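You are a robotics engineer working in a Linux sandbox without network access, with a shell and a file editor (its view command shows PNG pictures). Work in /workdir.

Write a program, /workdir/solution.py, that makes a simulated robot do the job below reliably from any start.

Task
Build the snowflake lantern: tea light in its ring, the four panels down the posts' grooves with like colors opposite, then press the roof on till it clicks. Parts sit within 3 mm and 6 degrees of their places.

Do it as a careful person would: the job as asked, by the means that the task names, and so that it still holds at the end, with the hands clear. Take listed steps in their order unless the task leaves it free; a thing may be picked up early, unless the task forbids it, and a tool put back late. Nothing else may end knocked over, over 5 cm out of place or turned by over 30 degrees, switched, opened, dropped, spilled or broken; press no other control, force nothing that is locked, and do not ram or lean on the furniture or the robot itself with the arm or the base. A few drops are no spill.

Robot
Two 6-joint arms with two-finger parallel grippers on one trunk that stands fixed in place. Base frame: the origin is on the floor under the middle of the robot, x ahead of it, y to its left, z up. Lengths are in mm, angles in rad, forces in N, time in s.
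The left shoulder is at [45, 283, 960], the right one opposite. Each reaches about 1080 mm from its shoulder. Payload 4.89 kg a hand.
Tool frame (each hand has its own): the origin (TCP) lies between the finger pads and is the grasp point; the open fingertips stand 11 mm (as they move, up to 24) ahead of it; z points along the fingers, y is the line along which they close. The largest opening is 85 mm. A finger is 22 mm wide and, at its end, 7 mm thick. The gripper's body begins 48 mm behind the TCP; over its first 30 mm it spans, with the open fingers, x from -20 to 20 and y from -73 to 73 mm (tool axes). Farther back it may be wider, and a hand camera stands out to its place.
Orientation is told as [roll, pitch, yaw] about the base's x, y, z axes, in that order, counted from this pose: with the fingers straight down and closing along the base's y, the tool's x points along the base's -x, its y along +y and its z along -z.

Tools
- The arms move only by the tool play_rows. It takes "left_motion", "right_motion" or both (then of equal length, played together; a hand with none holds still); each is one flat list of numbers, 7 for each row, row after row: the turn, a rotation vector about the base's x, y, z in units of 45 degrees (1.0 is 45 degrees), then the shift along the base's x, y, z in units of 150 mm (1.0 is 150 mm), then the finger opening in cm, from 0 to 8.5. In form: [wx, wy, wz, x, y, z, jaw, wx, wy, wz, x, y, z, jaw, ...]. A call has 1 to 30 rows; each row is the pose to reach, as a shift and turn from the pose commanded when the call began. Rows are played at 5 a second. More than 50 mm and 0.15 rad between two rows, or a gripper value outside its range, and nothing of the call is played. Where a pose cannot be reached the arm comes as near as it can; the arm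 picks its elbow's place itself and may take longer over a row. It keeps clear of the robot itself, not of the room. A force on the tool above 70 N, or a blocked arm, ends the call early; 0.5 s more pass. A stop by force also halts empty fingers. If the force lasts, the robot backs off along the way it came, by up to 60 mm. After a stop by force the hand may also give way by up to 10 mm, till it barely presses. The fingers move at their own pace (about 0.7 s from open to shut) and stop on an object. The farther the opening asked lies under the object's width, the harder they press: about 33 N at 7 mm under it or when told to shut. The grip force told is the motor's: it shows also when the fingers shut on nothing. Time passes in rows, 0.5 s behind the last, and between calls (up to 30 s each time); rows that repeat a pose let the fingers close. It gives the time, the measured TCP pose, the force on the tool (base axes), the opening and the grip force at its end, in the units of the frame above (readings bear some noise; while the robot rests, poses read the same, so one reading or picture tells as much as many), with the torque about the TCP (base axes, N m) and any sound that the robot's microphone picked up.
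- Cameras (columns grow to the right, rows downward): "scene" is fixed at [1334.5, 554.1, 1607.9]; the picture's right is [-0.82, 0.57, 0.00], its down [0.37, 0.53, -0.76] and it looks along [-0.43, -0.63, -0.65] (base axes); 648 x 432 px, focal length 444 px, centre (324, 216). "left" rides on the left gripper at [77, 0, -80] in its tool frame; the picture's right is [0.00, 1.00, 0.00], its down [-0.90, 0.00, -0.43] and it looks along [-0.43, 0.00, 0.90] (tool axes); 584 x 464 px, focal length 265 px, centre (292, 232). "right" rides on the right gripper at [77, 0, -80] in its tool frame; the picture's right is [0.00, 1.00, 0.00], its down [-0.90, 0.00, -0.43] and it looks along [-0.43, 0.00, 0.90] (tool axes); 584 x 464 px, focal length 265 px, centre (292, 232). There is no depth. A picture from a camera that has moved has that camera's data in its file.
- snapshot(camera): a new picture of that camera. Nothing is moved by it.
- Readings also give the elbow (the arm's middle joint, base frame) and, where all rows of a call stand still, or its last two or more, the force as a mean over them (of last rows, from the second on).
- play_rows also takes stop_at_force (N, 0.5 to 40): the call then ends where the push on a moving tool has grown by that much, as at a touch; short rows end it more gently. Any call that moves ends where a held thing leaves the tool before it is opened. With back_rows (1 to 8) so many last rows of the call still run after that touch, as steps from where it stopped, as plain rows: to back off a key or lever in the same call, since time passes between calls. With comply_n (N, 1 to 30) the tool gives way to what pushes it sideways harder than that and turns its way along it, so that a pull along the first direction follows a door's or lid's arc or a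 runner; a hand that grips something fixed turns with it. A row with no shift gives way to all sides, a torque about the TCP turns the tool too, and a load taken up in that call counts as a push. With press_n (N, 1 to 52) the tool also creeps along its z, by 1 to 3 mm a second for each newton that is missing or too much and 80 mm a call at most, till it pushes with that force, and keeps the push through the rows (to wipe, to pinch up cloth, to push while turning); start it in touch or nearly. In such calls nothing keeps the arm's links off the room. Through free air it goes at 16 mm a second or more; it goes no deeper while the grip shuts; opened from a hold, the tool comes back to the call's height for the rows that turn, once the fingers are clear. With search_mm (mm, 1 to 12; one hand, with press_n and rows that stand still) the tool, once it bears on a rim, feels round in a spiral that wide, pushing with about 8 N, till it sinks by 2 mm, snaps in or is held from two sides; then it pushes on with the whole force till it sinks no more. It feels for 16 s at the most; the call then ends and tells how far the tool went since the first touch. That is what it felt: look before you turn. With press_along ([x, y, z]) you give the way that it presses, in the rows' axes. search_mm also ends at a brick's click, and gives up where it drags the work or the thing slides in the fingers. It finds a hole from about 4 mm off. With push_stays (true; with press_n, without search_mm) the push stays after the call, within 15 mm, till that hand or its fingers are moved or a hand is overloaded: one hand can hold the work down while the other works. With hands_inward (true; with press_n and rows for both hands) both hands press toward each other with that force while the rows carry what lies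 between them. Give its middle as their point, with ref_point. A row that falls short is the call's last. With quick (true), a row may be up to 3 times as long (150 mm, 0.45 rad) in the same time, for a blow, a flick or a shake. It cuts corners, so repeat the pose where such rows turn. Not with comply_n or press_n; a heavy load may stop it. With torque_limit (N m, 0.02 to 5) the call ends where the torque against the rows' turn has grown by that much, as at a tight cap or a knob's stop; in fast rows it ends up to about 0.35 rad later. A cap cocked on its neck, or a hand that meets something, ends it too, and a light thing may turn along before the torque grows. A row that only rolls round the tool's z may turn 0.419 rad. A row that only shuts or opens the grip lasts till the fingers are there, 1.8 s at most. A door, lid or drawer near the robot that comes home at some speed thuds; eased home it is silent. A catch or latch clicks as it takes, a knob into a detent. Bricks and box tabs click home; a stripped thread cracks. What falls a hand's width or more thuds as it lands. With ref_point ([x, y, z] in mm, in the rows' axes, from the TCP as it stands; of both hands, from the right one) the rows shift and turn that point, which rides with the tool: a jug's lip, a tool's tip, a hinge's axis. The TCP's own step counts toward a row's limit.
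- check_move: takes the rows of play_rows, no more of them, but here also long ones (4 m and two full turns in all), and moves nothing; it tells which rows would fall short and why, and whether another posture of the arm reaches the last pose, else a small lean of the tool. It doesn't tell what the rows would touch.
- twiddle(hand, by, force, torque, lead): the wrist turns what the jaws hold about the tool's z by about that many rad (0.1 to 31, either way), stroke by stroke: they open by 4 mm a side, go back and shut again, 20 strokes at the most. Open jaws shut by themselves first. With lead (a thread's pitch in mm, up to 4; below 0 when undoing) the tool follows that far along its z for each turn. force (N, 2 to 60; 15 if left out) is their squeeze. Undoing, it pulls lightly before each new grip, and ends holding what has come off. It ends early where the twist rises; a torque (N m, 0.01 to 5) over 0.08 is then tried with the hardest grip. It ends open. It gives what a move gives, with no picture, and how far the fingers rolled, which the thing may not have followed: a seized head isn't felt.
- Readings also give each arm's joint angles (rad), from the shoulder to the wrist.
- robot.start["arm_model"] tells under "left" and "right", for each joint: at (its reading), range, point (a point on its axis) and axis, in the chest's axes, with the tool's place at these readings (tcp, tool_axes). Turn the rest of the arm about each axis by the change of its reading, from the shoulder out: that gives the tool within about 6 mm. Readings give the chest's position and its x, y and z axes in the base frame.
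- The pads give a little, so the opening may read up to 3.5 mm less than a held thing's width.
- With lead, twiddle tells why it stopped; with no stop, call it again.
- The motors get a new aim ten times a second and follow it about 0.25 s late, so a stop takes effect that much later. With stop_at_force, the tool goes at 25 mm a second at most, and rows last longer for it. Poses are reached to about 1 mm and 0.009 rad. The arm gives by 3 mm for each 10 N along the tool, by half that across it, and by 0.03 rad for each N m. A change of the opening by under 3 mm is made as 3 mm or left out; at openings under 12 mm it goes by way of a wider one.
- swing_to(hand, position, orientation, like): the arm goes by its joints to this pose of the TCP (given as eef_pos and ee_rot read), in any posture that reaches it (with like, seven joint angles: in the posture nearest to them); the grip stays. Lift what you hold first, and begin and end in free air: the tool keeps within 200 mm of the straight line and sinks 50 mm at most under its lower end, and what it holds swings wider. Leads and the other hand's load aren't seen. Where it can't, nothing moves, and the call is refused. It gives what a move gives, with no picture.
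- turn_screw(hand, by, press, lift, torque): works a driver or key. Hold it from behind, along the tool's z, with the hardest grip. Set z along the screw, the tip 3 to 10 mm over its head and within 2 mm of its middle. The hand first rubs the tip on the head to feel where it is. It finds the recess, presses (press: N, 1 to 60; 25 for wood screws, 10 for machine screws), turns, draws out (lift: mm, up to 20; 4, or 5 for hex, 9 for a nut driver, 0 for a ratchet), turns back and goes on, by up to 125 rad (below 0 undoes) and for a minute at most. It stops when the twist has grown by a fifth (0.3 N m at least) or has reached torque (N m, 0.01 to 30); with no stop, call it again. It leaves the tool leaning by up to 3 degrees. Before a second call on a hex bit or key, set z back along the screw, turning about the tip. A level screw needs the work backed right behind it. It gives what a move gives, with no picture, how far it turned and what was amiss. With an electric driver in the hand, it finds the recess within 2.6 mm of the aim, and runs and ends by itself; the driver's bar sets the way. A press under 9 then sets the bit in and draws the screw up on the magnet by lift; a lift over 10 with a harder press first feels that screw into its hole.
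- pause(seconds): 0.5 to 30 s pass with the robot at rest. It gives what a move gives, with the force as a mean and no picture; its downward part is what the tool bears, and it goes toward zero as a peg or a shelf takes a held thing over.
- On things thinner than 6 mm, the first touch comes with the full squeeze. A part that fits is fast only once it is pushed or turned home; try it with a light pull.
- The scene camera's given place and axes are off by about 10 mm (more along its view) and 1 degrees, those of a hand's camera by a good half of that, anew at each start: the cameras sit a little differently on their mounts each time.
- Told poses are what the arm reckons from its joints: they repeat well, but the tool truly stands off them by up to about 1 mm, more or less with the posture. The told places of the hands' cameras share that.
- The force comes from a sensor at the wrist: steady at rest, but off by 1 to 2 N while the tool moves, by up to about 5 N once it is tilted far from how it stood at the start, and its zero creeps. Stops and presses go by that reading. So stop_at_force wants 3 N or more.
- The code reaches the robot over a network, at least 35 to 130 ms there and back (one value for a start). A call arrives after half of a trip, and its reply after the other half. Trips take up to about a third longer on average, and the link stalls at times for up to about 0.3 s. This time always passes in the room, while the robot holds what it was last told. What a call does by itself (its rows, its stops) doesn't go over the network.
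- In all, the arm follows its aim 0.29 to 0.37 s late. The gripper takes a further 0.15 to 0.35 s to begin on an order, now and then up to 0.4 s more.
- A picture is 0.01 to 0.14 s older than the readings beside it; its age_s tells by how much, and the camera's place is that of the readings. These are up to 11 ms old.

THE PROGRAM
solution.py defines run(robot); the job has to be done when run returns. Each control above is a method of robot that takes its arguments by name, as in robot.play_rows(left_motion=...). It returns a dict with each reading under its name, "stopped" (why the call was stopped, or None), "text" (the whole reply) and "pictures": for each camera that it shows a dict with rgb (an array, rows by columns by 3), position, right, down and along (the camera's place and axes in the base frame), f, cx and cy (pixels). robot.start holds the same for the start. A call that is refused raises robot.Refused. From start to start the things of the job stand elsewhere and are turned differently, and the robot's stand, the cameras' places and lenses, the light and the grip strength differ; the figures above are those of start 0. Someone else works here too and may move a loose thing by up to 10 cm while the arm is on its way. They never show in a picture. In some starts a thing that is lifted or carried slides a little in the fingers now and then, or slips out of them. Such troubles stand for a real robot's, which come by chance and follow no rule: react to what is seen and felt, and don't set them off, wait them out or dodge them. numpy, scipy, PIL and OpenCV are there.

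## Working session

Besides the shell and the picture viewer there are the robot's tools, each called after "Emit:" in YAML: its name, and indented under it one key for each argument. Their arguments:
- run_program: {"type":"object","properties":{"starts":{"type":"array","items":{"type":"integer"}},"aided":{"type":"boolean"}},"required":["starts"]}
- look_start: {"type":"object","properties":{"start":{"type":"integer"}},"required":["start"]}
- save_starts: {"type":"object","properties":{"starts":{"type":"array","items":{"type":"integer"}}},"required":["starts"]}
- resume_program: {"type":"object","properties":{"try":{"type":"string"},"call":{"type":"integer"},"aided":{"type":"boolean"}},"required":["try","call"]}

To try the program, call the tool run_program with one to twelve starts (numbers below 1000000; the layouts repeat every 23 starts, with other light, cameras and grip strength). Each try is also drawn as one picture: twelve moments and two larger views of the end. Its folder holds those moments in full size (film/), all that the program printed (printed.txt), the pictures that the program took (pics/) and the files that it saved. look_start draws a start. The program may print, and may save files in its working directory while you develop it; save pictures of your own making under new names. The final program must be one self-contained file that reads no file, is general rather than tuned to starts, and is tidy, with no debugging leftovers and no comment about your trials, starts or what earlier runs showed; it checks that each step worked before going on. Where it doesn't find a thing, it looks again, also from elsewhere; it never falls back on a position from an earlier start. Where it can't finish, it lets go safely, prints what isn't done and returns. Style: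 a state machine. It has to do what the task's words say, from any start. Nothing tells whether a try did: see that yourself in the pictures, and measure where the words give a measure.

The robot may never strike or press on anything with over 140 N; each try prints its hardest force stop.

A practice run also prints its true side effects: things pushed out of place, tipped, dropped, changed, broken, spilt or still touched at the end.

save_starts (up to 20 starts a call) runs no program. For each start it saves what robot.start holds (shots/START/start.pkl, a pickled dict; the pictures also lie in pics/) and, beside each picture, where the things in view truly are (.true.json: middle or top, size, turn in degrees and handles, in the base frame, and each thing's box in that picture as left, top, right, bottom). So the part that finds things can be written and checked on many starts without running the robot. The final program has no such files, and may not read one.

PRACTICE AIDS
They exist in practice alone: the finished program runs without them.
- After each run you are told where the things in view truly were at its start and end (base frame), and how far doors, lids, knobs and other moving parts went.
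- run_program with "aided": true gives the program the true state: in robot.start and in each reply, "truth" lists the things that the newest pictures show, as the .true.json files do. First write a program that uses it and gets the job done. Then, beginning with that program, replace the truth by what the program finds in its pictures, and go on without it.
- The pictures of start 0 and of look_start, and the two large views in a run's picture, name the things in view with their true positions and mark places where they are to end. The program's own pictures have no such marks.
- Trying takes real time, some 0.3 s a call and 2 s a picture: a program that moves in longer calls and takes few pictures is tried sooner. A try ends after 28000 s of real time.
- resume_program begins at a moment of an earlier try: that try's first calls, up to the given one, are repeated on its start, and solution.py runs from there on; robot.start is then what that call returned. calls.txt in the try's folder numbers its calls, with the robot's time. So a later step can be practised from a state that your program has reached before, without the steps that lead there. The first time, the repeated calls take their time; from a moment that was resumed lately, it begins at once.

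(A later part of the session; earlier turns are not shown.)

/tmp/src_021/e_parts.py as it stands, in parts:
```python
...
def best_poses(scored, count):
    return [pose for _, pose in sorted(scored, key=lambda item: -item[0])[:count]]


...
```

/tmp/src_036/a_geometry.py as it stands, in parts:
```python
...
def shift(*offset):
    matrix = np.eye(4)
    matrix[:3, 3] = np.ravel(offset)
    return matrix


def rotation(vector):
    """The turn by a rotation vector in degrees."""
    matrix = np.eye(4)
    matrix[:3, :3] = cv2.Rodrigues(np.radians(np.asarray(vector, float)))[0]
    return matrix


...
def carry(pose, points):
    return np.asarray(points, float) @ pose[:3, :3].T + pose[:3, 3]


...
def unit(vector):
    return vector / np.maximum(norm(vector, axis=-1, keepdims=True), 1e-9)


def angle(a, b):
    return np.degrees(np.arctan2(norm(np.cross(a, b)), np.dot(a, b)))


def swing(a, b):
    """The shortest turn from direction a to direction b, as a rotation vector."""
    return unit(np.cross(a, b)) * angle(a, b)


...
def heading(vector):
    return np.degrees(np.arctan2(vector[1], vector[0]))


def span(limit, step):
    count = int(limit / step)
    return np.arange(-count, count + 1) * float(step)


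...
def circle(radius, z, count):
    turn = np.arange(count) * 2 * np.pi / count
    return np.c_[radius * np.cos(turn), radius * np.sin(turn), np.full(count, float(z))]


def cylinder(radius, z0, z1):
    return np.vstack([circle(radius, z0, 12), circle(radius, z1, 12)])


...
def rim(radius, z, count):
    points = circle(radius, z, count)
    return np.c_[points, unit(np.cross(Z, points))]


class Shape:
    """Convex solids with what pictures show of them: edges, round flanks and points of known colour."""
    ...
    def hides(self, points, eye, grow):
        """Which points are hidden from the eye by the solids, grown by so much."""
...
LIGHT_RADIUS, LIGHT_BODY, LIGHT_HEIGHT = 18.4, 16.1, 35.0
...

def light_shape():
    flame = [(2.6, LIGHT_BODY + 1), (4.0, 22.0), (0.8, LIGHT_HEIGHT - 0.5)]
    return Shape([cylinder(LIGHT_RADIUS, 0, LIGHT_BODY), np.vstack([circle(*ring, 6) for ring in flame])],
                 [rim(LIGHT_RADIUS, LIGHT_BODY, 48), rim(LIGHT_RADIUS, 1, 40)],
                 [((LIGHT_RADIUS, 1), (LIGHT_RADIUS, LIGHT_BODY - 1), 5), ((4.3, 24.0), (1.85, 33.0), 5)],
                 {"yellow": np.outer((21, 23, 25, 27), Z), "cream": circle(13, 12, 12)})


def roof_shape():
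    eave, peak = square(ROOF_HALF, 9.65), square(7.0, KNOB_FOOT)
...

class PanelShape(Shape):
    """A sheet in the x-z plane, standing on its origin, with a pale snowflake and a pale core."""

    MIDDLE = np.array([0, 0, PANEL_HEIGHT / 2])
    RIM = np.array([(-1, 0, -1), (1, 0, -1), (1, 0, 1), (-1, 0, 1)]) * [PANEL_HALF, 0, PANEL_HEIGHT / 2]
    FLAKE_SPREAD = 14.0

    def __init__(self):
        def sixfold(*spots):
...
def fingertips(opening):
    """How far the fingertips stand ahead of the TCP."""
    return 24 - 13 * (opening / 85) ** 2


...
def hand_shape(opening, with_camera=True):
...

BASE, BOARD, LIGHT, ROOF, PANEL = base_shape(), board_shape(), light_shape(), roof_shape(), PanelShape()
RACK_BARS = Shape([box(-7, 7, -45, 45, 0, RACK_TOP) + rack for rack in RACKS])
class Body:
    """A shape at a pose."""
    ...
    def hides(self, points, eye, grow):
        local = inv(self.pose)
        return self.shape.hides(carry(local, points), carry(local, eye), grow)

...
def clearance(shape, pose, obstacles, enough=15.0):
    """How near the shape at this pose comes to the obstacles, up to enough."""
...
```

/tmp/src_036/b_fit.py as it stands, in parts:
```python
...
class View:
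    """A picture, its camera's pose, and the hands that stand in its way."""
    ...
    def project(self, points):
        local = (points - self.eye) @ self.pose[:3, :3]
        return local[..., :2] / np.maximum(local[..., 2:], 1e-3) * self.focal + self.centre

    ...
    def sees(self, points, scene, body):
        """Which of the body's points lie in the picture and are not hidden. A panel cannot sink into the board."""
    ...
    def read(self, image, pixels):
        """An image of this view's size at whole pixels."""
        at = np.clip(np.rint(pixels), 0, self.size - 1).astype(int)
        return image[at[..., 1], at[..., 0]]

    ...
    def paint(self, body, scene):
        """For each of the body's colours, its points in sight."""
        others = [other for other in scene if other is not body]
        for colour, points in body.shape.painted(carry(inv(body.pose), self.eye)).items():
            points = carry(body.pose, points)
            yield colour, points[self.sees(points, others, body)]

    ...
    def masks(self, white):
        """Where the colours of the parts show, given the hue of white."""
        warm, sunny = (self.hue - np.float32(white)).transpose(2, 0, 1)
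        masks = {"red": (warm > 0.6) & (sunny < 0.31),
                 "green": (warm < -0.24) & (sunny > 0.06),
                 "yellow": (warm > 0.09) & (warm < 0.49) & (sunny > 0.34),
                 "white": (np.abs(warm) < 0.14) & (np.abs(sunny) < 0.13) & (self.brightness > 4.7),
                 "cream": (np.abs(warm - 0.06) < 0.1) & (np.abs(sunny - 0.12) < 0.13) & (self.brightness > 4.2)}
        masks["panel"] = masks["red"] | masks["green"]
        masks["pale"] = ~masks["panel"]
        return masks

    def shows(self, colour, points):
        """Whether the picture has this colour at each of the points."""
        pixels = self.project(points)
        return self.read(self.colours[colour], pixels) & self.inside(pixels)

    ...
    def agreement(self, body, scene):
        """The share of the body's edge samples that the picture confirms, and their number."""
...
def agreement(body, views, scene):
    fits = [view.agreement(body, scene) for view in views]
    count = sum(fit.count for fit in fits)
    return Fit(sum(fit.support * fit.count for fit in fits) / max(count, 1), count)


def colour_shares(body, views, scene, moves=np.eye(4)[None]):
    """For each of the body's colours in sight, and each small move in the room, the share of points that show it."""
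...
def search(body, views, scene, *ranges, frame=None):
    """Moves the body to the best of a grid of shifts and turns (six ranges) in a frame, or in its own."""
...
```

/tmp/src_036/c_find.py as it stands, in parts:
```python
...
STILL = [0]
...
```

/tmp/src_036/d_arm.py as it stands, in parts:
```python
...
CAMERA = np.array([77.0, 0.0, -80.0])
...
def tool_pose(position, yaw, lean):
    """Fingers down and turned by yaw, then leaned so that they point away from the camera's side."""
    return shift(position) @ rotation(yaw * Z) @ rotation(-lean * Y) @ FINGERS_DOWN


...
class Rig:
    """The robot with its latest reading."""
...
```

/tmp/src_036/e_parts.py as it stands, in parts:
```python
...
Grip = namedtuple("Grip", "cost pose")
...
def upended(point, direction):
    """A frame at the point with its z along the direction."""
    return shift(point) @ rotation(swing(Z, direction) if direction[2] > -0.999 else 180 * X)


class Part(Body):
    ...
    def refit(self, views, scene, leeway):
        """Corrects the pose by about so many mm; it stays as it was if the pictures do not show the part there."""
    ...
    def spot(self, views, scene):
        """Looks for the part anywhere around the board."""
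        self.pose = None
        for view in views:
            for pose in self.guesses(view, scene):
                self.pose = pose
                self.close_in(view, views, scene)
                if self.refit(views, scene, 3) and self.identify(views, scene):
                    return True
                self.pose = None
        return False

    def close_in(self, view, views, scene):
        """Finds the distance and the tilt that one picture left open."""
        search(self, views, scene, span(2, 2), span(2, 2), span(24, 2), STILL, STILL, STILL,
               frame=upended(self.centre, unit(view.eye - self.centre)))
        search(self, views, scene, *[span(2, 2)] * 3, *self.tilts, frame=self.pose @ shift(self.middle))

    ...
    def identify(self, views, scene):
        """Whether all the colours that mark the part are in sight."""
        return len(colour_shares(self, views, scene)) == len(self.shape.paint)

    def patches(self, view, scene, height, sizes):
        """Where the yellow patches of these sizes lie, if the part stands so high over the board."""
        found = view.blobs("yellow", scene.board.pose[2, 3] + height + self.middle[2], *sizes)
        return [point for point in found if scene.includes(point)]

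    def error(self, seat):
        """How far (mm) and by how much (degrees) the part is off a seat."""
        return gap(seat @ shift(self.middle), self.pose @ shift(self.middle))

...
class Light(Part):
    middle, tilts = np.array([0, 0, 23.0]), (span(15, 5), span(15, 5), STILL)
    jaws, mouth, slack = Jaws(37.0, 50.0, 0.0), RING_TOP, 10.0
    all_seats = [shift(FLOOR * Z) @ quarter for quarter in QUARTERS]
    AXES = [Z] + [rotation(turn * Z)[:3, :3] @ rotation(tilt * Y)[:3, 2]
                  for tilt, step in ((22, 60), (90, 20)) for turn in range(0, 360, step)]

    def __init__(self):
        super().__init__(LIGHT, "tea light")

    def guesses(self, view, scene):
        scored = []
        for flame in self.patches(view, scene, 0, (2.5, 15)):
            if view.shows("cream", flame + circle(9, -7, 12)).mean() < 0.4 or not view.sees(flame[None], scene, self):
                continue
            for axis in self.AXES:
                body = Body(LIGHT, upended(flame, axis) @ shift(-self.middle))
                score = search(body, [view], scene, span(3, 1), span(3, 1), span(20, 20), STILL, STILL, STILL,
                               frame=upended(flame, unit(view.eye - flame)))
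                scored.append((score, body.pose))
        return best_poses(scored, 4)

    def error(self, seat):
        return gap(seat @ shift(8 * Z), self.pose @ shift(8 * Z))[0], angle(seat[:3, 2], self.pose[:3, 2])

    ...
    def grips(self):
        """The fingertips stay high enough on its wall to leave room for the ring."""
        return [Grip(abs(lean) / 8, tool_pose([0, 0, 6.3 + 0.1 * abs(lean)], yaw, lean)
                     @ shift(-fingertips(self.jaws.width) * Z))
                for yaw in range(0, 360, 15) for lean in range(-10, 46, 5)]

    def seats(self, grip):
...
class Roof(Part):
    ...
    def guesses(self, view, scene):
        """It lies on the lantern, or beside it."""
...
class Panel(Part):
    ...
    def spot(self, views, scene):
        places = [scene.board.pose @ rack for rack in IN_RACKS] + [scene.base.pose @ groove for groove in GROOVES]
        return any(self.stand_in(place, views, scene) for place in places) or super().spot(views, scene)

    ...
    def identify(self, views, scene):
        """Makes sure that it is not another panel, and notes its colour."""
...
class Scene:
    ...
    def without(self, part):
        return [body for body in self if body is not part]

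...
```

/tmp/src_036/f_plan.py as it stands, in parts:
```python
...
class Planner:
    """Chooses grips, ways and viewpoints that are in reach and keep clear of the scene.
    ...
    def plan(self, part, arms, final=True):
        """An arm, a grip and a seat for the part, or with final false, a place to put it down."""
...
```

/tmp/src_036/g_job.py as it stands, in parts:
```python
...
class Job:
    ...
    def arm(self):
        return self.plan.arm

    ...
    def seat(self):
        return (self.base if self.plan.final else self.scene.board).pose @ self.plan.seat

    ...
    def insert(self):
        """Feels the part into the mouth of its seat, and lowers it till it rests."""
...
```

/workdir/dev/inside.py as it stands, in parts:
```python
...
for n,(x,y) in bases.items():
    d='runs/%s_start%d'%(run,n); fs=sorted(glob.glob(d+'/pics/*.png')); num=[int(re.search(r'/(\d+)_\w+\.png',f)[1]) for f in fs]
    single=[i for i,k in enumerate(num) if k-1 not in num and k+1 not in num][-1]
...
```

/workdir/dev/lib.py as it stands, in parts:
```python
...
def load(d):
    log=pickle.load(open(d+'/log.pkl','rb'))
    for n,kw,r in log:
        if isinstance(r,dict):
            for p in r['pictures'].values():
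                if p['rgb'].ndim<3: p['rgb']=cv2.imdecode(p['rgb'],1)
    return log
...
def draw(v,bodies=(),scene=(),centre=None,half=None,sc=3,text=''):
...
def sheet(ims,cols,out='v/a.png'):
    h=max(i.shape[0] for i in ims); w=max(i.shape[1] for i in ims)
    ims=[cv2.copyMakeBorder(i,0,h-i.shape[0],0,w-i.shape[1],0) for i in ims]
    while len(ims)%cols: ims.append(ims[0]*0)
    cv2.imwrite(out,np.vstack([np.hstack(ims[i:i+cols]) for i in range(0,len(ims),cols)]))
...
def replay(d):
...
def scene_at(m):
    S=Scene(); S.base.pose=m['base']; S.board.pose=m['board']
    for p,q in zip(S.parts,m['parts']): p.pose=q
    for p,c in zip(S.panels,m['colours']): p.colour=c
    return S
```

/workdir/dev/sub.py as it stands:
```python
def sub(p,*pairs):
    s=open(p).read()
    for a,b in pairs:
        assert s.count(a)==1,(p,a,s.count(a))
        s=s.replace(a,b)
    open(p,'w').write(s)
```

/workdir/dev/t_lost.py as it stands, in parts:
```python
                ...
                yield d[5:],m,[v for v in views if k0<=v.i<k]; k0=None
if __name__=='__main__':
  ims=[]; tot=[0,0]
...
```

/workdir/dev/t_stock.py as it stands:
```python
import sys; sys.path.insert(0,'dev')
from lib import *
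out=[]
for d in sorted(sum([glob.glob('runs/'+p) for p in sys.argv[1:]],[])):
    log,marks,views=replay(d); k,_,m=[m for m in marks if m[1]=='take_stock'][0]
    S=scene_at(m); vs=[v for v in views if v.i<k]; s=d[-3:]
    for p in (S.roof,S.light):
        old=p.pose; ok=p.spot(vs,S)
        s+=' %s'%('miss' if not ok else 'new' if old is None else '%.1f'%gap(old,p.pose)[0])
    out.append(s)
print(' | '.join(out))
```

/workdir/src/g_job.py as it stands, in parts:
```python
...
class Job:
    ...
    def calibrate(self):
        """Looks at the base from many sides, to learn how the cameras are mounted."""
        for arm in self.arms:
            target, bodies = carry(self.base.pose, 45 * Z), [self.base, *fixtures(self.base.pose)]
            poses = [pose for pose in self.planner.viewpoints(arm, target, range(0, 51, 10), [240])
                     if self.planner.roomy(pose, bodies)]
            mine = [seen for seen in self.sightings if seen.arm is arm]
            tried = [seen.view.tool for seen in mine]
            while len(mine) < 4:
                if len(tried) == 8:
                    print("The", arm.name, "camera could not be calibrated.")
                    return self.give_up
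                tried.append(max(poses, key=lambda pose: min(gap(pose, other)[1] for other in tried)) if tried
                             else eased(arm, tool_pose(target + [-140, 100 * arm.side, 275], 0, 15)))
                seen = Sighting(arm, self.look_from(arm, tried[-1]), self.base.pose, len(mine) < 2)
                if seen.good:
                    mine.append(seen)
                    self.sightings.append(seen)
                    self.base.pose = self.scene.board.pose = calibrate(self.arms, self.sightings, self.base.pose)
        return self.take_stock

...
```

```bash
cd /workdir && cat > dev/t_side.py <<'E'
import sys; sys.path.insert(0,'dev')
from lib import *
import re
log,marks,views=replay('runs/037_start201'); m=[m for m in marks if m[1]=='take_stock'][0][2]
def pics(d,m,lo,hi):
    out=[]
    for f in sorted(glob.glob(d+'/pics/*.png')):
        k,c=re.search(r'/(\d+)_(\w+)\.png',f).groups()
        if lo<=int(k)<=hi:
            j=json.load(open(f[:-3]+'json')); j['rgb']=cv2.imread(f)[...,::-1]
            v=View(j,m['mounts'][c],m['whites'][c],[],None); v.i=int(k)
            cam=shift(CAMERA); cam[:3,:3]=Rotation.from_matrix(np.array([[0,1,0],[-.9,0,-.43],[-.43,0,.9]]).T).as_matrix()
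            v.hands=[Body(hand_shape(85,False),v.told@inv(cam))]; out.append(v)
    return out
vs=pics('runs/036_start201',m,40,125)
S=scene_at(m); p=S.light
if __name__=='__main__':
    p.spot(vs[:1],S); print(p.refit(vs[:3],S,4),p.pose,p.centre); true=p.pose; c=p.centre; ims=[]
    for v in vs:
        p.pose=true; paint={k:len(x) for k,x in v.paint(p,S)}; sh={k:round(float(x[0]),2) for k,x in colour_shares(p,[v],S).items()}; ag='%.2f/%d'%agreement(p,[v],S)
        near=[round(float(view.shows("cream", f + circle(9, -7, 12)).mean()),2) for view in [v] for f in p.patches(v,S,0,(2.5,15)) if norm(f-c)<30]
        ims.append(draw(v,[p],S,c,45,3,str(v.i)))
        t=time.process_time(); ok=p.spot([v],S)
        print(v.i,ok and ('%.1f mm %.0f deg'%p.error(true)),'%.1fs'%(time.process_time()-t),paint,sh,ag,near)
    sheet(ims[:21],7)
E
python3 dev/t_side.py
```

```text
Traceback (most recent call last):
  File "/workdir/dev/t_side.py", line 18, in <module>
    p.spot(vs[:1],S); print(p.refit(vs[:3],S,4),p.pose,p.centre); true=p.pose; c=p.centre; ims=[]
                            ~~~~~~~^^^^^^^^^^^^
  File "/tmp/_built.py", line 825, in refit
    search(self, views, scene, *[span(leeway, 1)] * 3, STILL, STILL, STILL)
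    ~~~~~~^^^^^^^^^^^^^^^^^^^^^^^^^^^^^^^^^^^^^^^^^^^^^^^^^^^^^^^^^^^^^^^^^
  File "/tmp/_built.py", line 493, in search
    moves = frame @ moves @ inv(frame)
            ~~~~~~^~~~~~~
ValueError: matmul: Input operand 0 does not have enough dimensions (has 0, gufunc core with signature (n?,k),(k,m?)->(n?,m?) requires 1)
```

View /workdir/v/a.png

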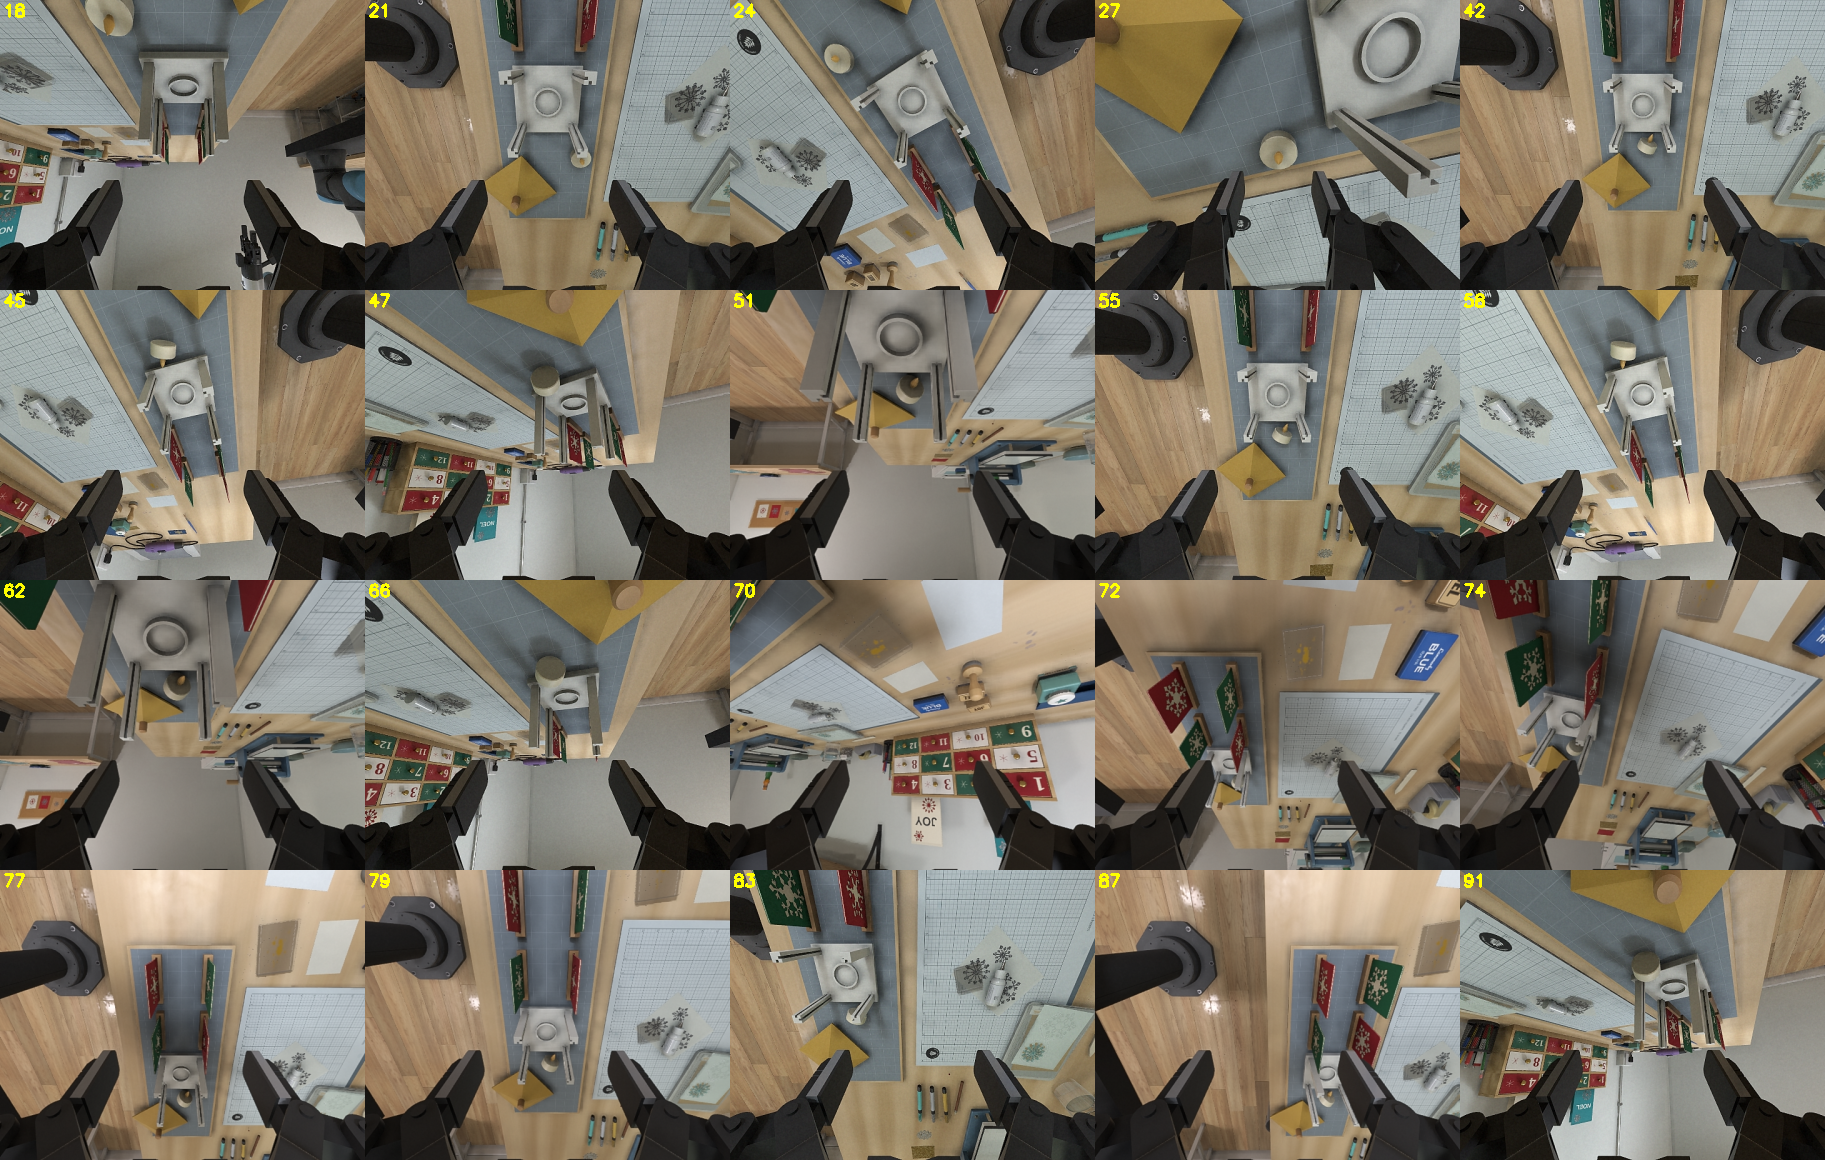

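```bash
cd /workdir && python3 - <<'E'
import sys; sys.path.insert(0,'dev')
from sub import sub
sub('dev/t_side.py',("p.spot(vs[:1],S); print(p.refit(vs[:3],S,4)","p.pose=upended([751,-220,828],unit(np.array([-.37,.93,0])))@shift(-17.5*Z); search(p,vs[:6],S,*[span(4,1)]*3,span(15,5),span(15,5),STILL); print(p.refit(vs[:6],S,4)"))
E
python3 dev/t_side.py
```

```text
False [[   0.92    0.4    -0.04  755.23]
 [   0.09   -0.12    0.99 -237.15]
 [   0.39   -0.91   -0.14  831.35]
 [   0.      0.      0.      1.  ]] [ 754.41 -214.4   828.05]
42 False 0.0s {'yellow': 4, 'cream': 12} {'yellow': 1.0, 'cream': 0.83} 0.37/87 [0.33]
45 31.2 mm 155 deg 0.3s {'yellow': 4, 'cream': 12} {'yellow': 1.0, 'cream': 0.75} 0.35/71 [0.5]
47 112.1 mm 84 deg 0.1s {'yellow': 4, 'cream': 12} {'yellow': 0.0, 'cream': 1.0} 0.32/73 []
51 False 0.0s {'yellow': 4, 'cream': 12} {'yellow': 1.0, 'cream': 0.67} 0.30/88 [0.0]
55 False 0.0s {'yellow': 4, 'cream': 12} {'yellow': 1.0, 'cream': 0.83} 0.22/87 [0.33]
58 7.3 mm 28 deg 0.3s {'yellow': 4, 'cream': 12} {'yellow': 1.0, 'cream': 0.83} 0.27/71 [0.58]
62 False 0.3s {'yellow': 4, 'cream': 12} {'yellow': 1.0, 'cream': 0.58} 0.18/89 [0.0]
66 434.8 mm 66 deg 0.2s {'yellow': 4, 'cream': 12} {'yellow': 0.0, 'cream': 1.0} 0.22/73 []
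70 False 0.4s {'yellow': 0, 'cream': 0} {} 0.00/0 []
72 False 0.4s {'yellow': 0, 'cream': 1} {} 0.53/19 []
74 False 0.3s {'yellow': 0, 'cream': 6} {'cream': 1.0} 0.32/34 []
77 False 0.3s {'yellow': 4, 'cream': 12} {'yellow': 1.0, 'cream': 0.5} 0.40/89 [0.0]
79 False 0.0s {'yellow': 4, 'cream': 12} {'yellow': 1.0, 'cream': 0.75} 0.33/89 [0.0]
83 False 0.0s {'yellow': 0, 'cream': 0} {} 0.46/46 []
87 12.9 mm 27 deg 0.4s {'yellow': 4, 'cream': 12} {'yellow': 1.0, 'cream': 0.67} 0.33/76 [0.5]
91 False 0.0s {'yellow': 4, 'cream': 12} {'yellow': 0.0, 'cream': 1.0} 0.33/73 []
94 False 0.0s {'yellow': 4, 'cream': 12} {'yellow': 1.0, 'cream': 0.5} 0.20/89 [0.0]
97 False 0.2s {'yellow': 0, 'cream': 0} {} 0.00/0 []
99 False 0.3s {'yellow': 0, 'cream': 1} {} 0.53/19 []
101 False 0.3s {'yellow': 0, 'cream': 6} {'cream': 1.0} 0.46/35 []
103 False 0.2s {'yellow': 4, 'cream': 12} {'yellow': 1.0, 'cream': 0.5} 0.38/89 [0.0]
106 False 0.0s {'yellow': 4, 'cream': 12} {'yellow': 1.0, 'cream': 0.83} 0.30/89 [0.0]
109 False 0.0s {'yellow': 0, 'cream': 0} {} 0.36/47 []
113 21.3 mm 51 deg 0.3s {'yellow': 4, 'cream': 12} {'yellow': 1.0, 'cream': 0.67} 0.28/76 [0.5]
117 False 0.3s {'yellow': 4, 'cream': 12} {'yellow': 0.0, 'cream': 1.0} 0.30/67 []
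119 False 0.4s {'yellow': 4, 'cream': 12} {'yellow': 0.0, 'cream': 0.92} 0.30/74 []
123 False 0.5s {'yellow': 0, 'cream': 0} {} 0.00/0 []
125 False 0.3s {'yellow': 0, 'cream': 1} {} 0.70/20 []
```

View /workdir/v/a.png

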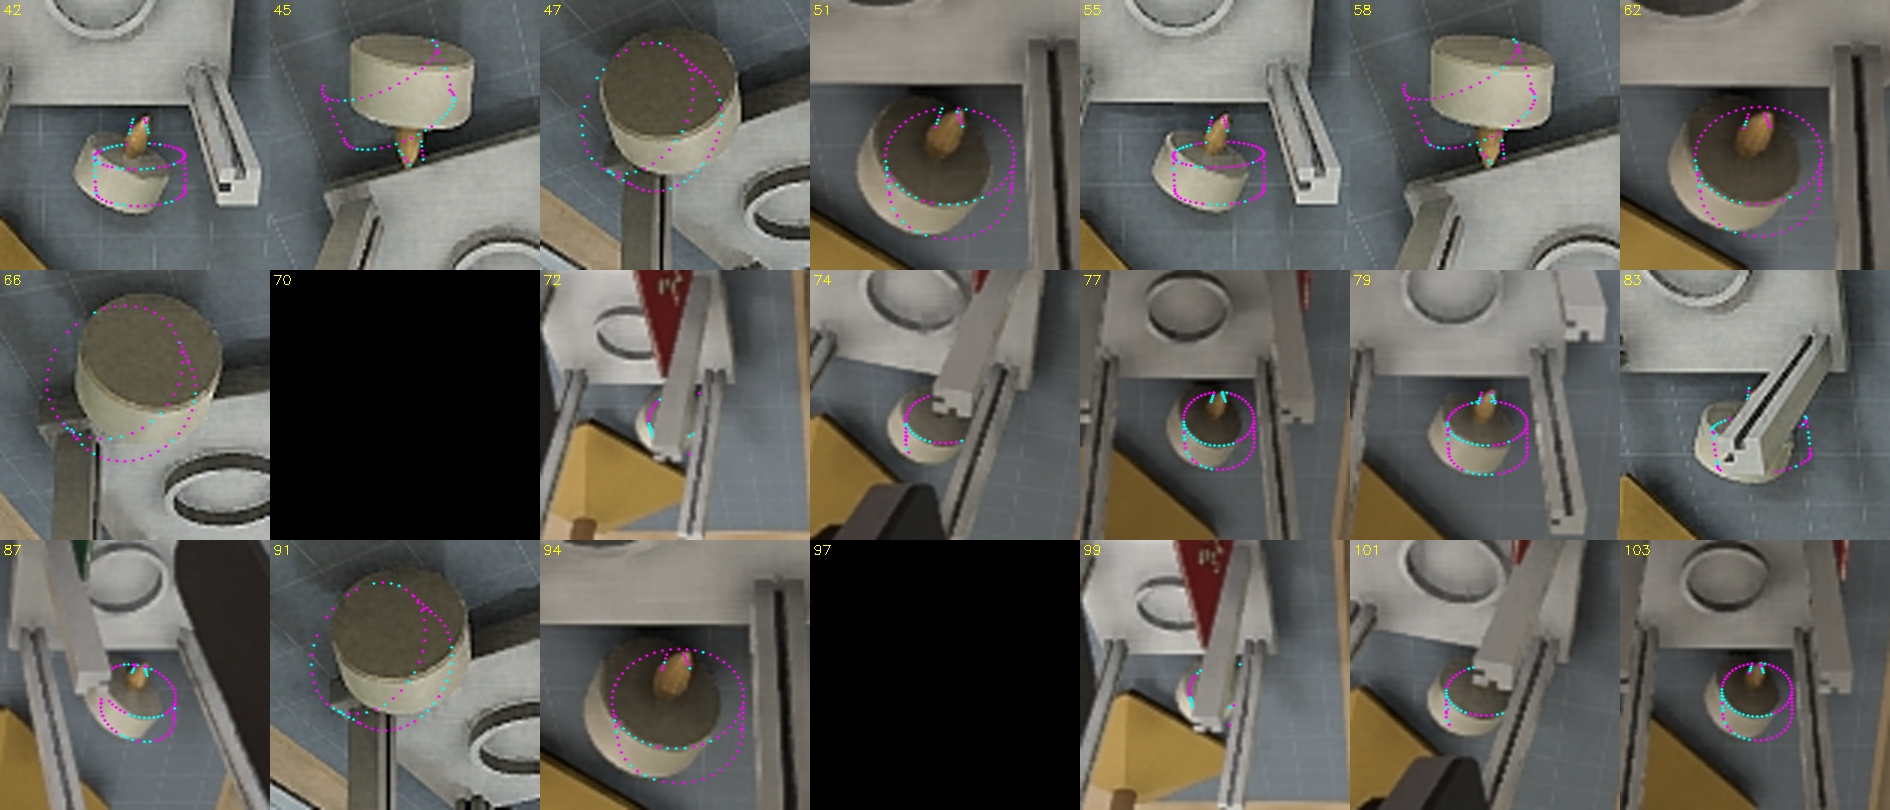

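```bash
cd /workdir && sed -i 's/\[-.37,.93,0\]/[.37,.93,0]/' dev/t_side.py && cat >> dev/t_side.py <<'E'
    if len(sys.argv)>1:
      for v in vs[:12]:
        p.pose=true; pts=dict(v.paint(p,S))['cream']
        if len(pts): px=v.project(pts); h=v.read(v.hue,px)-m['whites']['left' if v.i in(51,62,70,72,74,77,79) else 'right']; print(v.i,'warm',np.percentile(h[:,0],[0,50,100]),'sunny',np.percentile(h[:,1],[0,50,100]),'b',np.percentile(v.read(v.brightness,px),[0,50,100]))
E
python3 dev/t_side.py 1
```

```text
True [[   0.86   -0.34    0.38  744.43]
 [  -0.35    0.14    0.93 -237.12]
 [  -0.37   -0.93    0.    827.38]
 [   0.      0.      0.      1.  ]] [ 753.06 -215.8   827.38]
42 False 0.0s {'yellow': 4, 'cream': 12} {'yellow': 1.0, 'cream': 0.92} 0.81/88 [0.33]
45 32.8 mm 153 deg 0.3s {'yellow': 4, 'cream': 12} {'yellow': 0.5, 'cream': 1.0} 0.96/69 [0.5]
47 113.4 mm 81 deg 0.1s {'yellow': 4, 'cream': 12} {'yellow': 0.0, 'cream': 1.0} 0.96/73 []
51 False 0.0s {'yellow': 4, 'cream': 12} {'yellow': 1.0, 'cream': 0.5} 0.82/90 [0.0]
55 False 0.0s {'yellow': 4, 'cream': 12} {'yellow': 1.0, 'cream': 0.92} 0.82/88 [0.33]
58 1.2 mm 7 deg 0.3s {'yellow': 4, 'cream': 12} {'yellow': 0.5, 'cream': 1.0} 0.91/69 [0.58]
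62 False 0.3s {'yellow': 4, 'cream': 12} {'yellow': 1.0, 'cream': 0.5} 0.87/89 [0.0]
66 439.5 mm 90 deg 0.2s {'yellow': 4, 'cream': 12} {'yellow': 0.0, 'cream': 1.0} 0.96/72 []
70 False 0.4s {'yellow': 0, 'cream': 0} {} 0.00/0 []
72 False 0.4s {'yellow': 0, 'cream': 4} {'cream': 1.0} 0.91/33 []
74 False 0.3s {'yellow': 0, 'cream': 9} {'cream': 1.0} 0.92/49 []
77 False 0.3s {'yellow': 4, 'cream': 12} {'yellow': 1.0, 'cream': 0.33} 0.88/91 [0.0]
79 False 0.0s {'yellow': 4, 'cream': 12} {'yellow': 1.0, 'cream': 0.75} 0.76/89 [0.0]
83 False 0.0s {'yellow': 0, 'cream': 3} {'cream': 1.0} 0.88/57 []
87 9.7 mm 5 deg 0.4s {'yellow': 4, 'cream': 8} {'yellow': 1.0, 'cream': 0.88} 0.88/64 [0.5]
91 False 0.0s {'yellow': 4, 'cream': 12} {'yellow': 0.0, 'cream': 1.0} 0.97/73 []
94 False 0.0s {'yellow': 4, 'cream': 12} {'yellow': 1.0, 'cream': 0.42} 0.86/90 [0.0]
97 False 0.3s {'yellow': 0, 'cream': 0} {} 0.00/0 []
99 False 0.3s {'yellow': 0, 'cream': 4} {'cream': 1.0} 0.88/33 []
101 False 0.3s {'yellow': 0, 'cream': 9} {'cream': 1.0} 0.86/49 []
103 False 0.2s {'yellow': 4, 'cream': 12} {'yellow': 1.0, 'cream': 0.33} 0.85/91 [0.0]
106 False 0.0s {'yellow': 4, 'cream': 12} {'yellow': 1.0, 'cream': 0.75} 0.76/89 [0.0]
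109 False 0.0s {'yellow': 0, 'cream': 3} {'cream': 1.0} 0.84/55 []
113 16.9 mm 28 deg 0.3s {'yellow': 4, 'cream': 8} {'yellow': 1.0, 'cream': 0.88} 0.83/65 [0.5]
117 False 0.2s {'yellow': 4, 'cream': 12} {'yellow': 0.0, 'cream': 1.0} 0.96/69 []
119 False 0.3s {'yellow': 4, 'cream': 12} {'yellow': 0.0, 'cream': 1.0} 0.92/73 []
123 False 0.5s {'yellow': 0, 'cream': 0} {} 0.00/0 []
125 False 0.3s {'yellow': 0, 'cream': 4} {'cream': 1.0} 0.91/33 []
42 warm [0.02 0.03 0.15] sunny [0.08 0.1  0.29] b [4.59 4.91 5.22]
45 warm [0.02 0.03 0.05] sunny [0.08 0.1  0.15] b [5.02 5.2  5.29]
47 warm [0.03 0.07 0.09] sunny [0.07 0.19 0.2 ] b [4.37 4.45 5.19]
51 warm [0.07 0.08 0.21] sunny [0.15 0.17 0.44] b [3.99 4.26 4.54]
55 warm [0.01 0.03 0.17] sunny [0.08 0.1  0.34] b [4.55 4.93 5.23]
58 warm [0.02 0.03 0.04] sunny [0.08 0.1  0.14] b [5.05 5.2  5.28]
62 warm [0.06 0.08 0.22] sunny [0.15 0.17 0.45] b [3.94 4.3  4.66]
66 warm [0.02 0.05 0.07] sunny [0.07 0.17 0.2 ] b [4.54 4.61 5.22]
72 warm [0.01 0.03 0.04] sunny [0.05 0.07 0.1 ] b [4.72 4.77 4.84]
74 warm [0.03 0.05 0.07] sunny [0.1  0.12 0.15] b [4.24 4.56 4.72]
77 warm [0.07 0.09 0.2 ] sunny [0.15 0.17 0.39] b [3.72 4.13 4.51]
```

```bash
cd /workdir && python3 - <<'E'
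import sys; sys.path.insert(0,'dev')
from sub import sub
sub('src/a_geometry.py',
('''def light_shape():
    flame = [(2.6, LIGHT_BODY + 1), (4.0, 22.0), (0.8, LIGHT_HEIGHT - 0.5)]
    return Shape([cylinder(LIGHT_RADIUS, 0, LIGHT_BODY), np.vstack([circle(*ring, 6) for ring in flame])],
                 [rim(LIGHT_RADIUS, LIGHT_BODY, 48), rim(LIGHT_RADIUS, 1, 40)],
                 [((LIGHT_RADIUS, 1), (LIGHT_RADIUS, LIGHT_BODY - 1), 5), ((4.3, 24.0), (1.85, 33.0), 5)],
                 {"yellow": np.outer((21, 23, 25, 27), Z), "cream": circle(13, 12, 12)})


''',''),
('''class PanelShape(Shape):''','''class LightShape(Shape):
    """A cream cup with a yellow flame, which the cup may hide."""

    CUP = Shape([cylinder(LIGHT_RADIUS, 0, LIGHT_BODY)])

    def __init__(self):
        flame = [(2.6, LIGHT_BODY + 1), (4.0, 22.0), (0.8, LIGHT_HEIGHT - 0.5)]
        super().__init__([self.CUP.corners, np.vstack([circle(*ring, 6) for ring in flame])],
                         [rim(LIGHT_RADIUS, LIGHT_BODY, 48), rim(LIGHT_RADIUS, 1, 40)],
                         [((LIGHT_RADIUS, 1), (LIGHT_RADIUS, LIGHT_BODY - 1), 5), ((4.3, 24.0), (1.85, 33.0), 5)],
                         {"yellow": np.outer((21, 23, 25, 27, 29, 30), Z), "cream": circle(13, 12, 12)})

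    def painted(self, eye):
        flame = self.paint["yellow"]
        return {**self.paint, "yellow": flame[~self.CUP.hides(flame, eye, 1)]}


class PanelShape(Shape):'''),
("light_shape(), roof_shape()","LightShape(), roof_shape()"))
sub('src/b_fit.py',("(self.brightness > 4.2)","(self.brightness > 3.6)"))
sub('src/e_parts.py',
("for tilt, step in ((22, 60), (90, 20))","for tilt, step in ((22, 60), (55, 30), (90, 20), (135, 30))"),
('''        for flame in self.patches(view, scene, 0, (2.5, 15)):
            if view.shows("cream", flame + circle(9, -7, 12)).mean() < 0.4 or not view.sees(flame[None], scene, self):
                continue
            for axis in self.AXES:
                body = Body(LIGHT, upended(flame, axis) @ shift(-self.middle))
                score = search(body, [view], scene, span(3, 1), span(3, 1), span(20, 20), STILL, STILL, STILL,
                               frame=upended(flame, unit(view.eye - flame)))
                scored.append((score, body.pose))
''','''        flames = [flame for flame in self.patches(view, scene, 0, (2.5, 15)) if view.sees(flame[None], scene, self)]
        for flame, axis in itertools.product(flames, self.AXES):
            body = Body(LIGHT, upended(flame, axis) @ shift(-self.middle))
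            if view.shows("cream", carry(body.pose, LIGHT.paint["cream"])).mean() > 0.4:
                score = search(body, [view], scene, span(5, 1), span(5, 1), span(20, 20), STILL, STILL, STILL,
                               frame=upended(flame, unit(view.eye - flame)))
                scored.append((score, body.pose))
'''))
sub('dev/t_side.py',("""ok and ('%.1f mm %.0f deg'%p.error(true))""","""ok and ('%.1f mm %.0f deg'%p.error(true)+' %.2f/%d'%agreement(p,[v],S),{k:round(float(x[0]),2) for k,x in colour_shares(p,[v],S).items()})"""),(",paint,sh,ag,near)",",'true:',*sh.values(),ag)"))
E
python3 dev/t_side.py; grep -h "conf tea light True" runs/029*/trace.txt runs/021*/trace.txt runs/027*/trace.txt| python3 -c "
import sys,re,numpy as np
v=[]
for l in sys.stdin:
    f=np.array(re.findall(r'([\d.]+)/(\d+)',l),float); v.append((f[:,0]@f[:,1])/max(f[:,1].sum(),1))
print(np.percentile(v,[0,1,5,25,50]))"
```

```text
True [[   0.86   -0.34    0.38  744.42]
 [  -0.35    0.14    0.93 -237.12]
 [  -0.37   -0.93   -0.    827.38]
 [   0.      0.      0.      1.  ]] [ 753.06 -215.81  827.38]
42 ('0.4 mm 1 deg 0.88/86', {'yellow': 0.67, 'cream': 0.92}) 0.2s true: 0.83 0.92 0.80/88
45 ('2.1 mm 0 deg 0.97/69', {'yellow': 1.0, 'cream': 1.0}) 0.7s true: 0.8 1.0 0.96/69
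47 False 0.3s true: 1.0 0.96/73
51 ('19.4 mm 39 deg 0.66/47', {'yellow': 1.0, 'cream': 1.0}) 0.2s true: 1.0 0.83 0.82/90
55 ('2.3 mm 2 deg 0.91/87', {'yellow': 1.0, 'cream': 0.92}) 0.2s true: 1.0 0.92 0.82/88
58 ('1.8 mm 2 deg 0.96/69', {'yellow': 1.0, 'cream': 1.0}) 0.7s true: 0.8 1.0 0.91/69
62 ('18.0 mm 37 deg 0.72/50', {'yellow': 1.0, 'cream': 1.0}) 0.5s true: 1.0 0.83 0.87/89
66 False 0.4s true: 1.0 0.96/72
70 False 1.0s true: 0.00/0
72 False 0.8s true: 1.0 0.91/33
74 False 0.5s true: 1.0 0.92/49
77 ('16.6 mm 42 deg 0.69/61', {'yellow': 1.0, 'cream': 0.73}) 0.7s true: 1.0 0.83 0.88/91
79 ('10.7 mm 7 deg 0.91/76', {'yellow': 1.0, 'cream': 1.0}) 0.3s true: 1.0 0.83 0.76/89
83 False 0.2s true: 1.0 0.86/57
87 ('9.7 mm 5 deg 0.95/57', {'yellow': 0.83, 'cream': 0.88}) 0.7s true: 0.83 0.88 0.86/64
91 False 0.2s true: 1.0 0.97/73
94 ('27.9 mm 39 deg 0.78/40', {'yellow': 1.0, 'cream': 1.0}) 0.3s true: 1.0 0.83 0.86/90
97 False 0.7s true: 0.00/0
99 False 0.6s true: 1.0 0.88/33
101 False 0.5s true: 1.0 0.86/49
103 ('10.8 mm 42 deg 0.77/57', {'yellow': 1.0, 'cream': 0.82}) 0.7s true: 0.67 0.83 0.85/91
106 ('14.9 mm 9 deg 0.81/73', {'yellow': 1.0, 'cream': 1.0}) 0.3s true: 1.0 0.83 0.78/89
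109 False 0.0s true: 1.0 0.84/55
113 ('10.5 mm 3 deg 1.00/57', {'yellow': 0.83, 'cream': 0.75}) 0.7s true: 0.83 0.88 0.83/65
117 False 0.5s true: 1.0 0.94/69
119 False 0.9s true: 1.0 0.90/73
123 ('250.8 mm 68 deg 0.59/59', {'yellow': 1.0, 'cream': 1.0}) 1.2s true: 0.00/0
125 False 0.6s true: 1.0 0.91/33
[0.57       0.685      0.76105263 0.85098095 0.902506  ]
```

```bash
cd /workdir && python3 - <<'E'
import sys; sys.path.insert(0,'dev')
from sub import sub
sub('src/e_parts.py',
('''        self.pose = None
        for view in views:
            for pose in self.guesses(view, scene):
                self.pose = pose
                self.close_in(view, views, scene)
                if self.refit(views, scene, 3) and self.identify(views, scene):
                    return True
                self.pose = None
        return False
''','''        self.pose, scored = None, []
        for view in views:
            for pose in self.guesses(view, scene):
                self.pose = pose
                self.close_in(view, views, scene)
                if self.refit(views, scene, 3) and self.identify(views, scene):
                    fit = agreement(self, views, scene)
                    scored.append((fit.support ** 2 * fit.count, self.pose))
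                self.pose = None
            if scored:
                self.pose = best_poses(scored, 1)[0]
                return self.identify(views, scene)
        return False
'''),
("return best_poses(scored, 4)","return best_poses(scored, 8)"),
('''        """The fingertips stay high enough on its wall to leave room for the ring."""
        return [Grip(abs(lean) / 8, tool_pose([0, 0, 6.3 + 0.1 * abs(lean)], yaw, lean)
                     @ shift(-fingertips(self.jaws.width) * Z))
                for yaw in range(0, 360, 15) for lean in range(-10, 46, 5)]
''','''        """From above, the fingertips leave room for the ring. From the side, they reach past its axis."""
        ways = [(lean, 6.3 + 0.1 * abs(lean), 0) for lean in range(-10, 46, 5)]
        ways += [(side * lean, LIGHT_BODY / 2, 7) for lean in range(60, 136, 15) for side in (1, -1)]
        return [Grip(abs(lean) / 8, tool_pose(height * Z, yaw, lean) @ shift((past - fingertips(self.jaws.width)) * Z))
                for yaw in range(0, 360, 15) for lean, height, past in ways]

    def rests(self, grip):
        """Held from the side, it is put down on its rim and tips over by itself."""
        lean = swing(grip[:3, 2], -Z)
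        tilt = rotation(unit(lean) * max(0, norm(lean) - 45))
        tilt = shift(-carry(tilt, LIGHT.corners)[:, 2].min() * Z) @ tilt
        return [rest @ tilt for rest in super().rests(grip)]
'''))
E
python3 dev/t_side.py | grep -v False | cut -c1-60; python3 dev/t_stock.py '029_*' '021_*' '027_*'; cat > dev/t_side2.py <<'E'
import sys; sys.path.insert(0,'dev')
from t_side import *
class R:
    def __init__(s,st): s.start=st
rig=Rig(R(log[0][2])); P=Planner(rig.arms,S)
def show(tag):
    t=time.process_time(); pl=P.plan(p,rig.arms) or P.plan(p,rig.arms,False)
    return (tag,pl and (pl.arm.name,round(pl.cost,1),'L%.0f'%angle(pl.grip[:3,2],-Z),'tool %.0f'%angle((p.pose@pl.grip)[:3,2],-Z),pl.final,'rest tilt %.0f'%angle(pl.seat[:3,2],Z),pl.seat[:3,3].round()),'%.1fs'%(time.process_time()-t))
p.pose=upended([744.4,-237.1,827.4],unit(np.array([.37,.93,0]))); print(*show('201'))
rng=np.random.default_rng(0)
for i in range(24):
    while 1:
        tilt=rng.choice([90,90,134]); R_=rotation(rng.uniform(0,360)*Z)@rotation(tilt*Y); xy=rng.uniform([-90,-130],[90,70])
        p.pose=S.base.pose@shift(*xy,0.3-carry(R_,LIGHT.corners)[:,2].min())@R_
        if clearance(LIGHT,p.pose,[b for b in S.without(p) if b is not S.board])>0: break
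    print(*show((carry(inv(S.base.pose),p.pose@np.r_[0,0,8,1] [:3] if 0 else carry(p.pose,8*Z))[:2].round(),int(tilt),round(heading(p.pose[:3,2])))))
E
python3 dev/t_side2.py
```

```text
True [[   0.86   -0.34    0.38  744.42]
 [  -0.35    0.14    0.93 -237.12]
 [  -0.37   -0.93   -0.    827.38]
 [   0.      0.      0.      1.  ]] [ 753.06 -215.81  827.38
42 ('0.4 mm 1 deg 0.88/86', {'yellow': 0.67, 'cream': 0.92})
45 ('2.1 mm 0 deg 0.97/69', {'yellow': 1.0, 'cream': 1.0}) 0
47 ('114.3 mm 50 deg 0.82/39', {'yellow': 0.6, 'cream': 1.0}
51 ('2.8 mm 2 deg 0.84/89', {'yellow': 1.0, 'cream': 0.92}) 
55 ('2.3 mm 2 deg 0.91/87', {'yellow': 1.0, 'cream': 0.92}) 
58 ('1.8 mm 2 deg 0.96/69', {'yellow': 1.0, 'cream': 1.0}) 0
62 ('3.9 mm 2 deg 0.84/90', {'yellow': 1.0, 'cream': 0.92}) 
77 ('0.7 mm 3 deg 0.94/86', {'yellow': 1.0, 'cream': 0.75}) 
79 ('10.7 mm 7 deg 0.91/76', {'yellow': 1.0, 'cream': 1.0}) 
87 ('9.7 mm 5 deg 0.95/57', {'yellow': 0.83, 'cream': 0.88})
94 ('2.4 mm 1 deg 0.88/90', {'yellow': 1.0, 'cream': 0.92}) 
103 ('3.4 mm 2 deg 0.90/89', {'yellow': 0.67, 'cream': 0.75}
106 ('8.9 mm 6 deg 0.85/88', {'yellow': 0.83, 'cream': 0.92}
113 ('10.5 mm 3 deg 1.00/57', {'yellow': 0.83, 'cream': 0.75
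117 ('108.2 mm 62 deg 0.65/26', {'yellow': 0.83, 'cream': 0.
123 ('250.8 mm 68 deg 0.59/59', {'yellow': 1.0, 'cream': 1.0
143 0.7 0.3 | 144 0.2 0.2 | 145 0.1 0.1 | 146 0.1 0.6 | 147 0.4 0.3 | 148 0.2 0.2 | 149 0.3 0.1 | 150 0.3 0.2 | 151 3.0 0.2 | 152 0.6 0.3 | 153 0.9 0.2 | 154 0.2 0.5 | 163 0.3 0.4 | 164 1.0 0.3 | 165 0.5 0.2 | 166 0.5 0.2 | 167 0.4 0.1 | 168 1.0 0.4 | 169 0.1 0.6 | 170 3.9 0.9 | 171 0.3 0.4 | 172 0.2 0.8 | 173 0.5 0.4 | 174 0.5 1.2 | 175 0.6 0.8 | 176 0.4 0.4 | 177 0.7 0.4 | 178 0.3 0.1 | 179 0.4 471.6 | 180 0.2 0.1 | 181 0.2 0.5 | 182 0.4 0.2
201 ('right', np.float64(14.2), 'L105', 'tool 16', False, 'rest tilt 60', array([  55., -240.,   15.])) 2.6s
(array([ 77., -16.]), 90, -67) None 1.8s
(array([73., 32.]), 134, -164) ('right', np.float64(21.6), 'L135', 'tool 21', False, 'rest tilt 90', array([  55., -240.,   18.])) 1.8s
(array([  70., -123.]), 134, 1) ('right', np.float64(15.4), 'L120', 'tool 14', False, 'rest tilt 75', array([  55., -240.,   18.])) 1.3s
(array([ 68., -17.]), 134, 63) ('right', np.float64(20.2), 'L135', 'tool 11', False, 'rest tilt 90', array([  55., -240.,   18.])) 2.2s
(array([ -16., -119.]), 134, 108) ('right', np.float64(19.5), 'L120', 'tool 18', False, 'rest tilt 75', array([  55., -240.,   17.])) 1.9s
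(array([84., 72.]), 90, 138) ('right', np.float64(20.5), 'L120', 'tool 30', False, 'rest tilt 75', array([  55., -240.,   18.])) 1.5s
(array([62., 58.]), 90, 175) ('right', np.float64(18.2), 'L105', 'tool 15', False, 'rest tilt 60', array([  55., -240.,   16.])) 1.3s
(array([  23., -105.]), 90, 82) ('right', np.float64(12.3), 'L90', 'tool 0', False, 'rest tilt 45', array([  55., -240.,   13.])) 2.5s
(array([-24., -98.]), 134, 21) ('right', np.float64(17.8), 'L105', 'tool 32', False, 'rest tilt 60', array([  55., -240.,   15.])) 1.3s
(array([ 29., -82.]), 90, 107) ('right', np.float64(12.9), 'L90', 'tool 0', False, 'rest tilt 45', array([  55., -240.,   13.])) 2.4s
(array([71., 67.]), 134, 5) ('right', np.float64(16.9), 'L120', 'tool 14', False, 'rest tilt 75', array([  55., -240.,   18.])) 1.3s
(array([ -0., -91.]), 90, -64) ('right', np.float64(7.4), 'L40', 'tool 50', False, 'rest tilt 0', array([  55., -240.,    0.])) 1.6s
(array([ 78., -82.]), 134, -71) ('right', np.float64(12.3), 'L90', 'tool 44', False, 'rest tilt 45', array([  55., -240.,   13.])) 1.1s
(array([  70., -119.]), 90, 159) ('right', np.float64(11.9), 'L90', 'tool 0', False, 'rest tilt 45', array([  55., -240.,   13.])) 1.6s
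(array([  20., -132.]), 90, -97) ('right', np.float64(10.4), 'L45', 'tool 47', False, 'rest tilt 0', array([   0., -240.,    0.])) 2.3s
(array([-73.,  36.]), 134, -26) None 1.3s
(array([-17.,  70.]), 90, 124) None 1.8s
(array([-66., -64.]), 90, 81) ('right', np.float64(14.9), 'L105', 'tool 15', False, 'rest tilt 60', array([  55., -240.,   16.])) 2.5s
(array([ 77., -62.]), 90, -135) None 1.4s
(array([  56., -105.]), 90, -146) ('right', np.float64(11.0), 'L45', 'tool 45', False, 'rest tilt 0', array([   0., -240.,    0.])) 1.9s
(array([  67., -117.]), 90, 146) ('right', np.float64(11.9), 'L90', 'tool 0', False, 'rest tilt 45', array([  55., -240.,   13.])) 2.2s
(array([  52., -124.]), 90, 149) ('right', np.float64(11.1), 'L45', 'tool 47', False, 'rest tilt 0', array([   0., -240.,    0.])) 1.3s
(array([-80.,   5.]), 134, 131) ('right', np.float64(14.4), 'L90', 'tool 44', False, 'rest tilt 45', array([  55., -240.,   13.])) 1.7s
(array([  78., -112.]), 90, -107) ('right', np.float64(7.2), 'L40', 'tool 50', False, 'rest tilt 0', array([  55., -240.,    0.])) 1.5s
```

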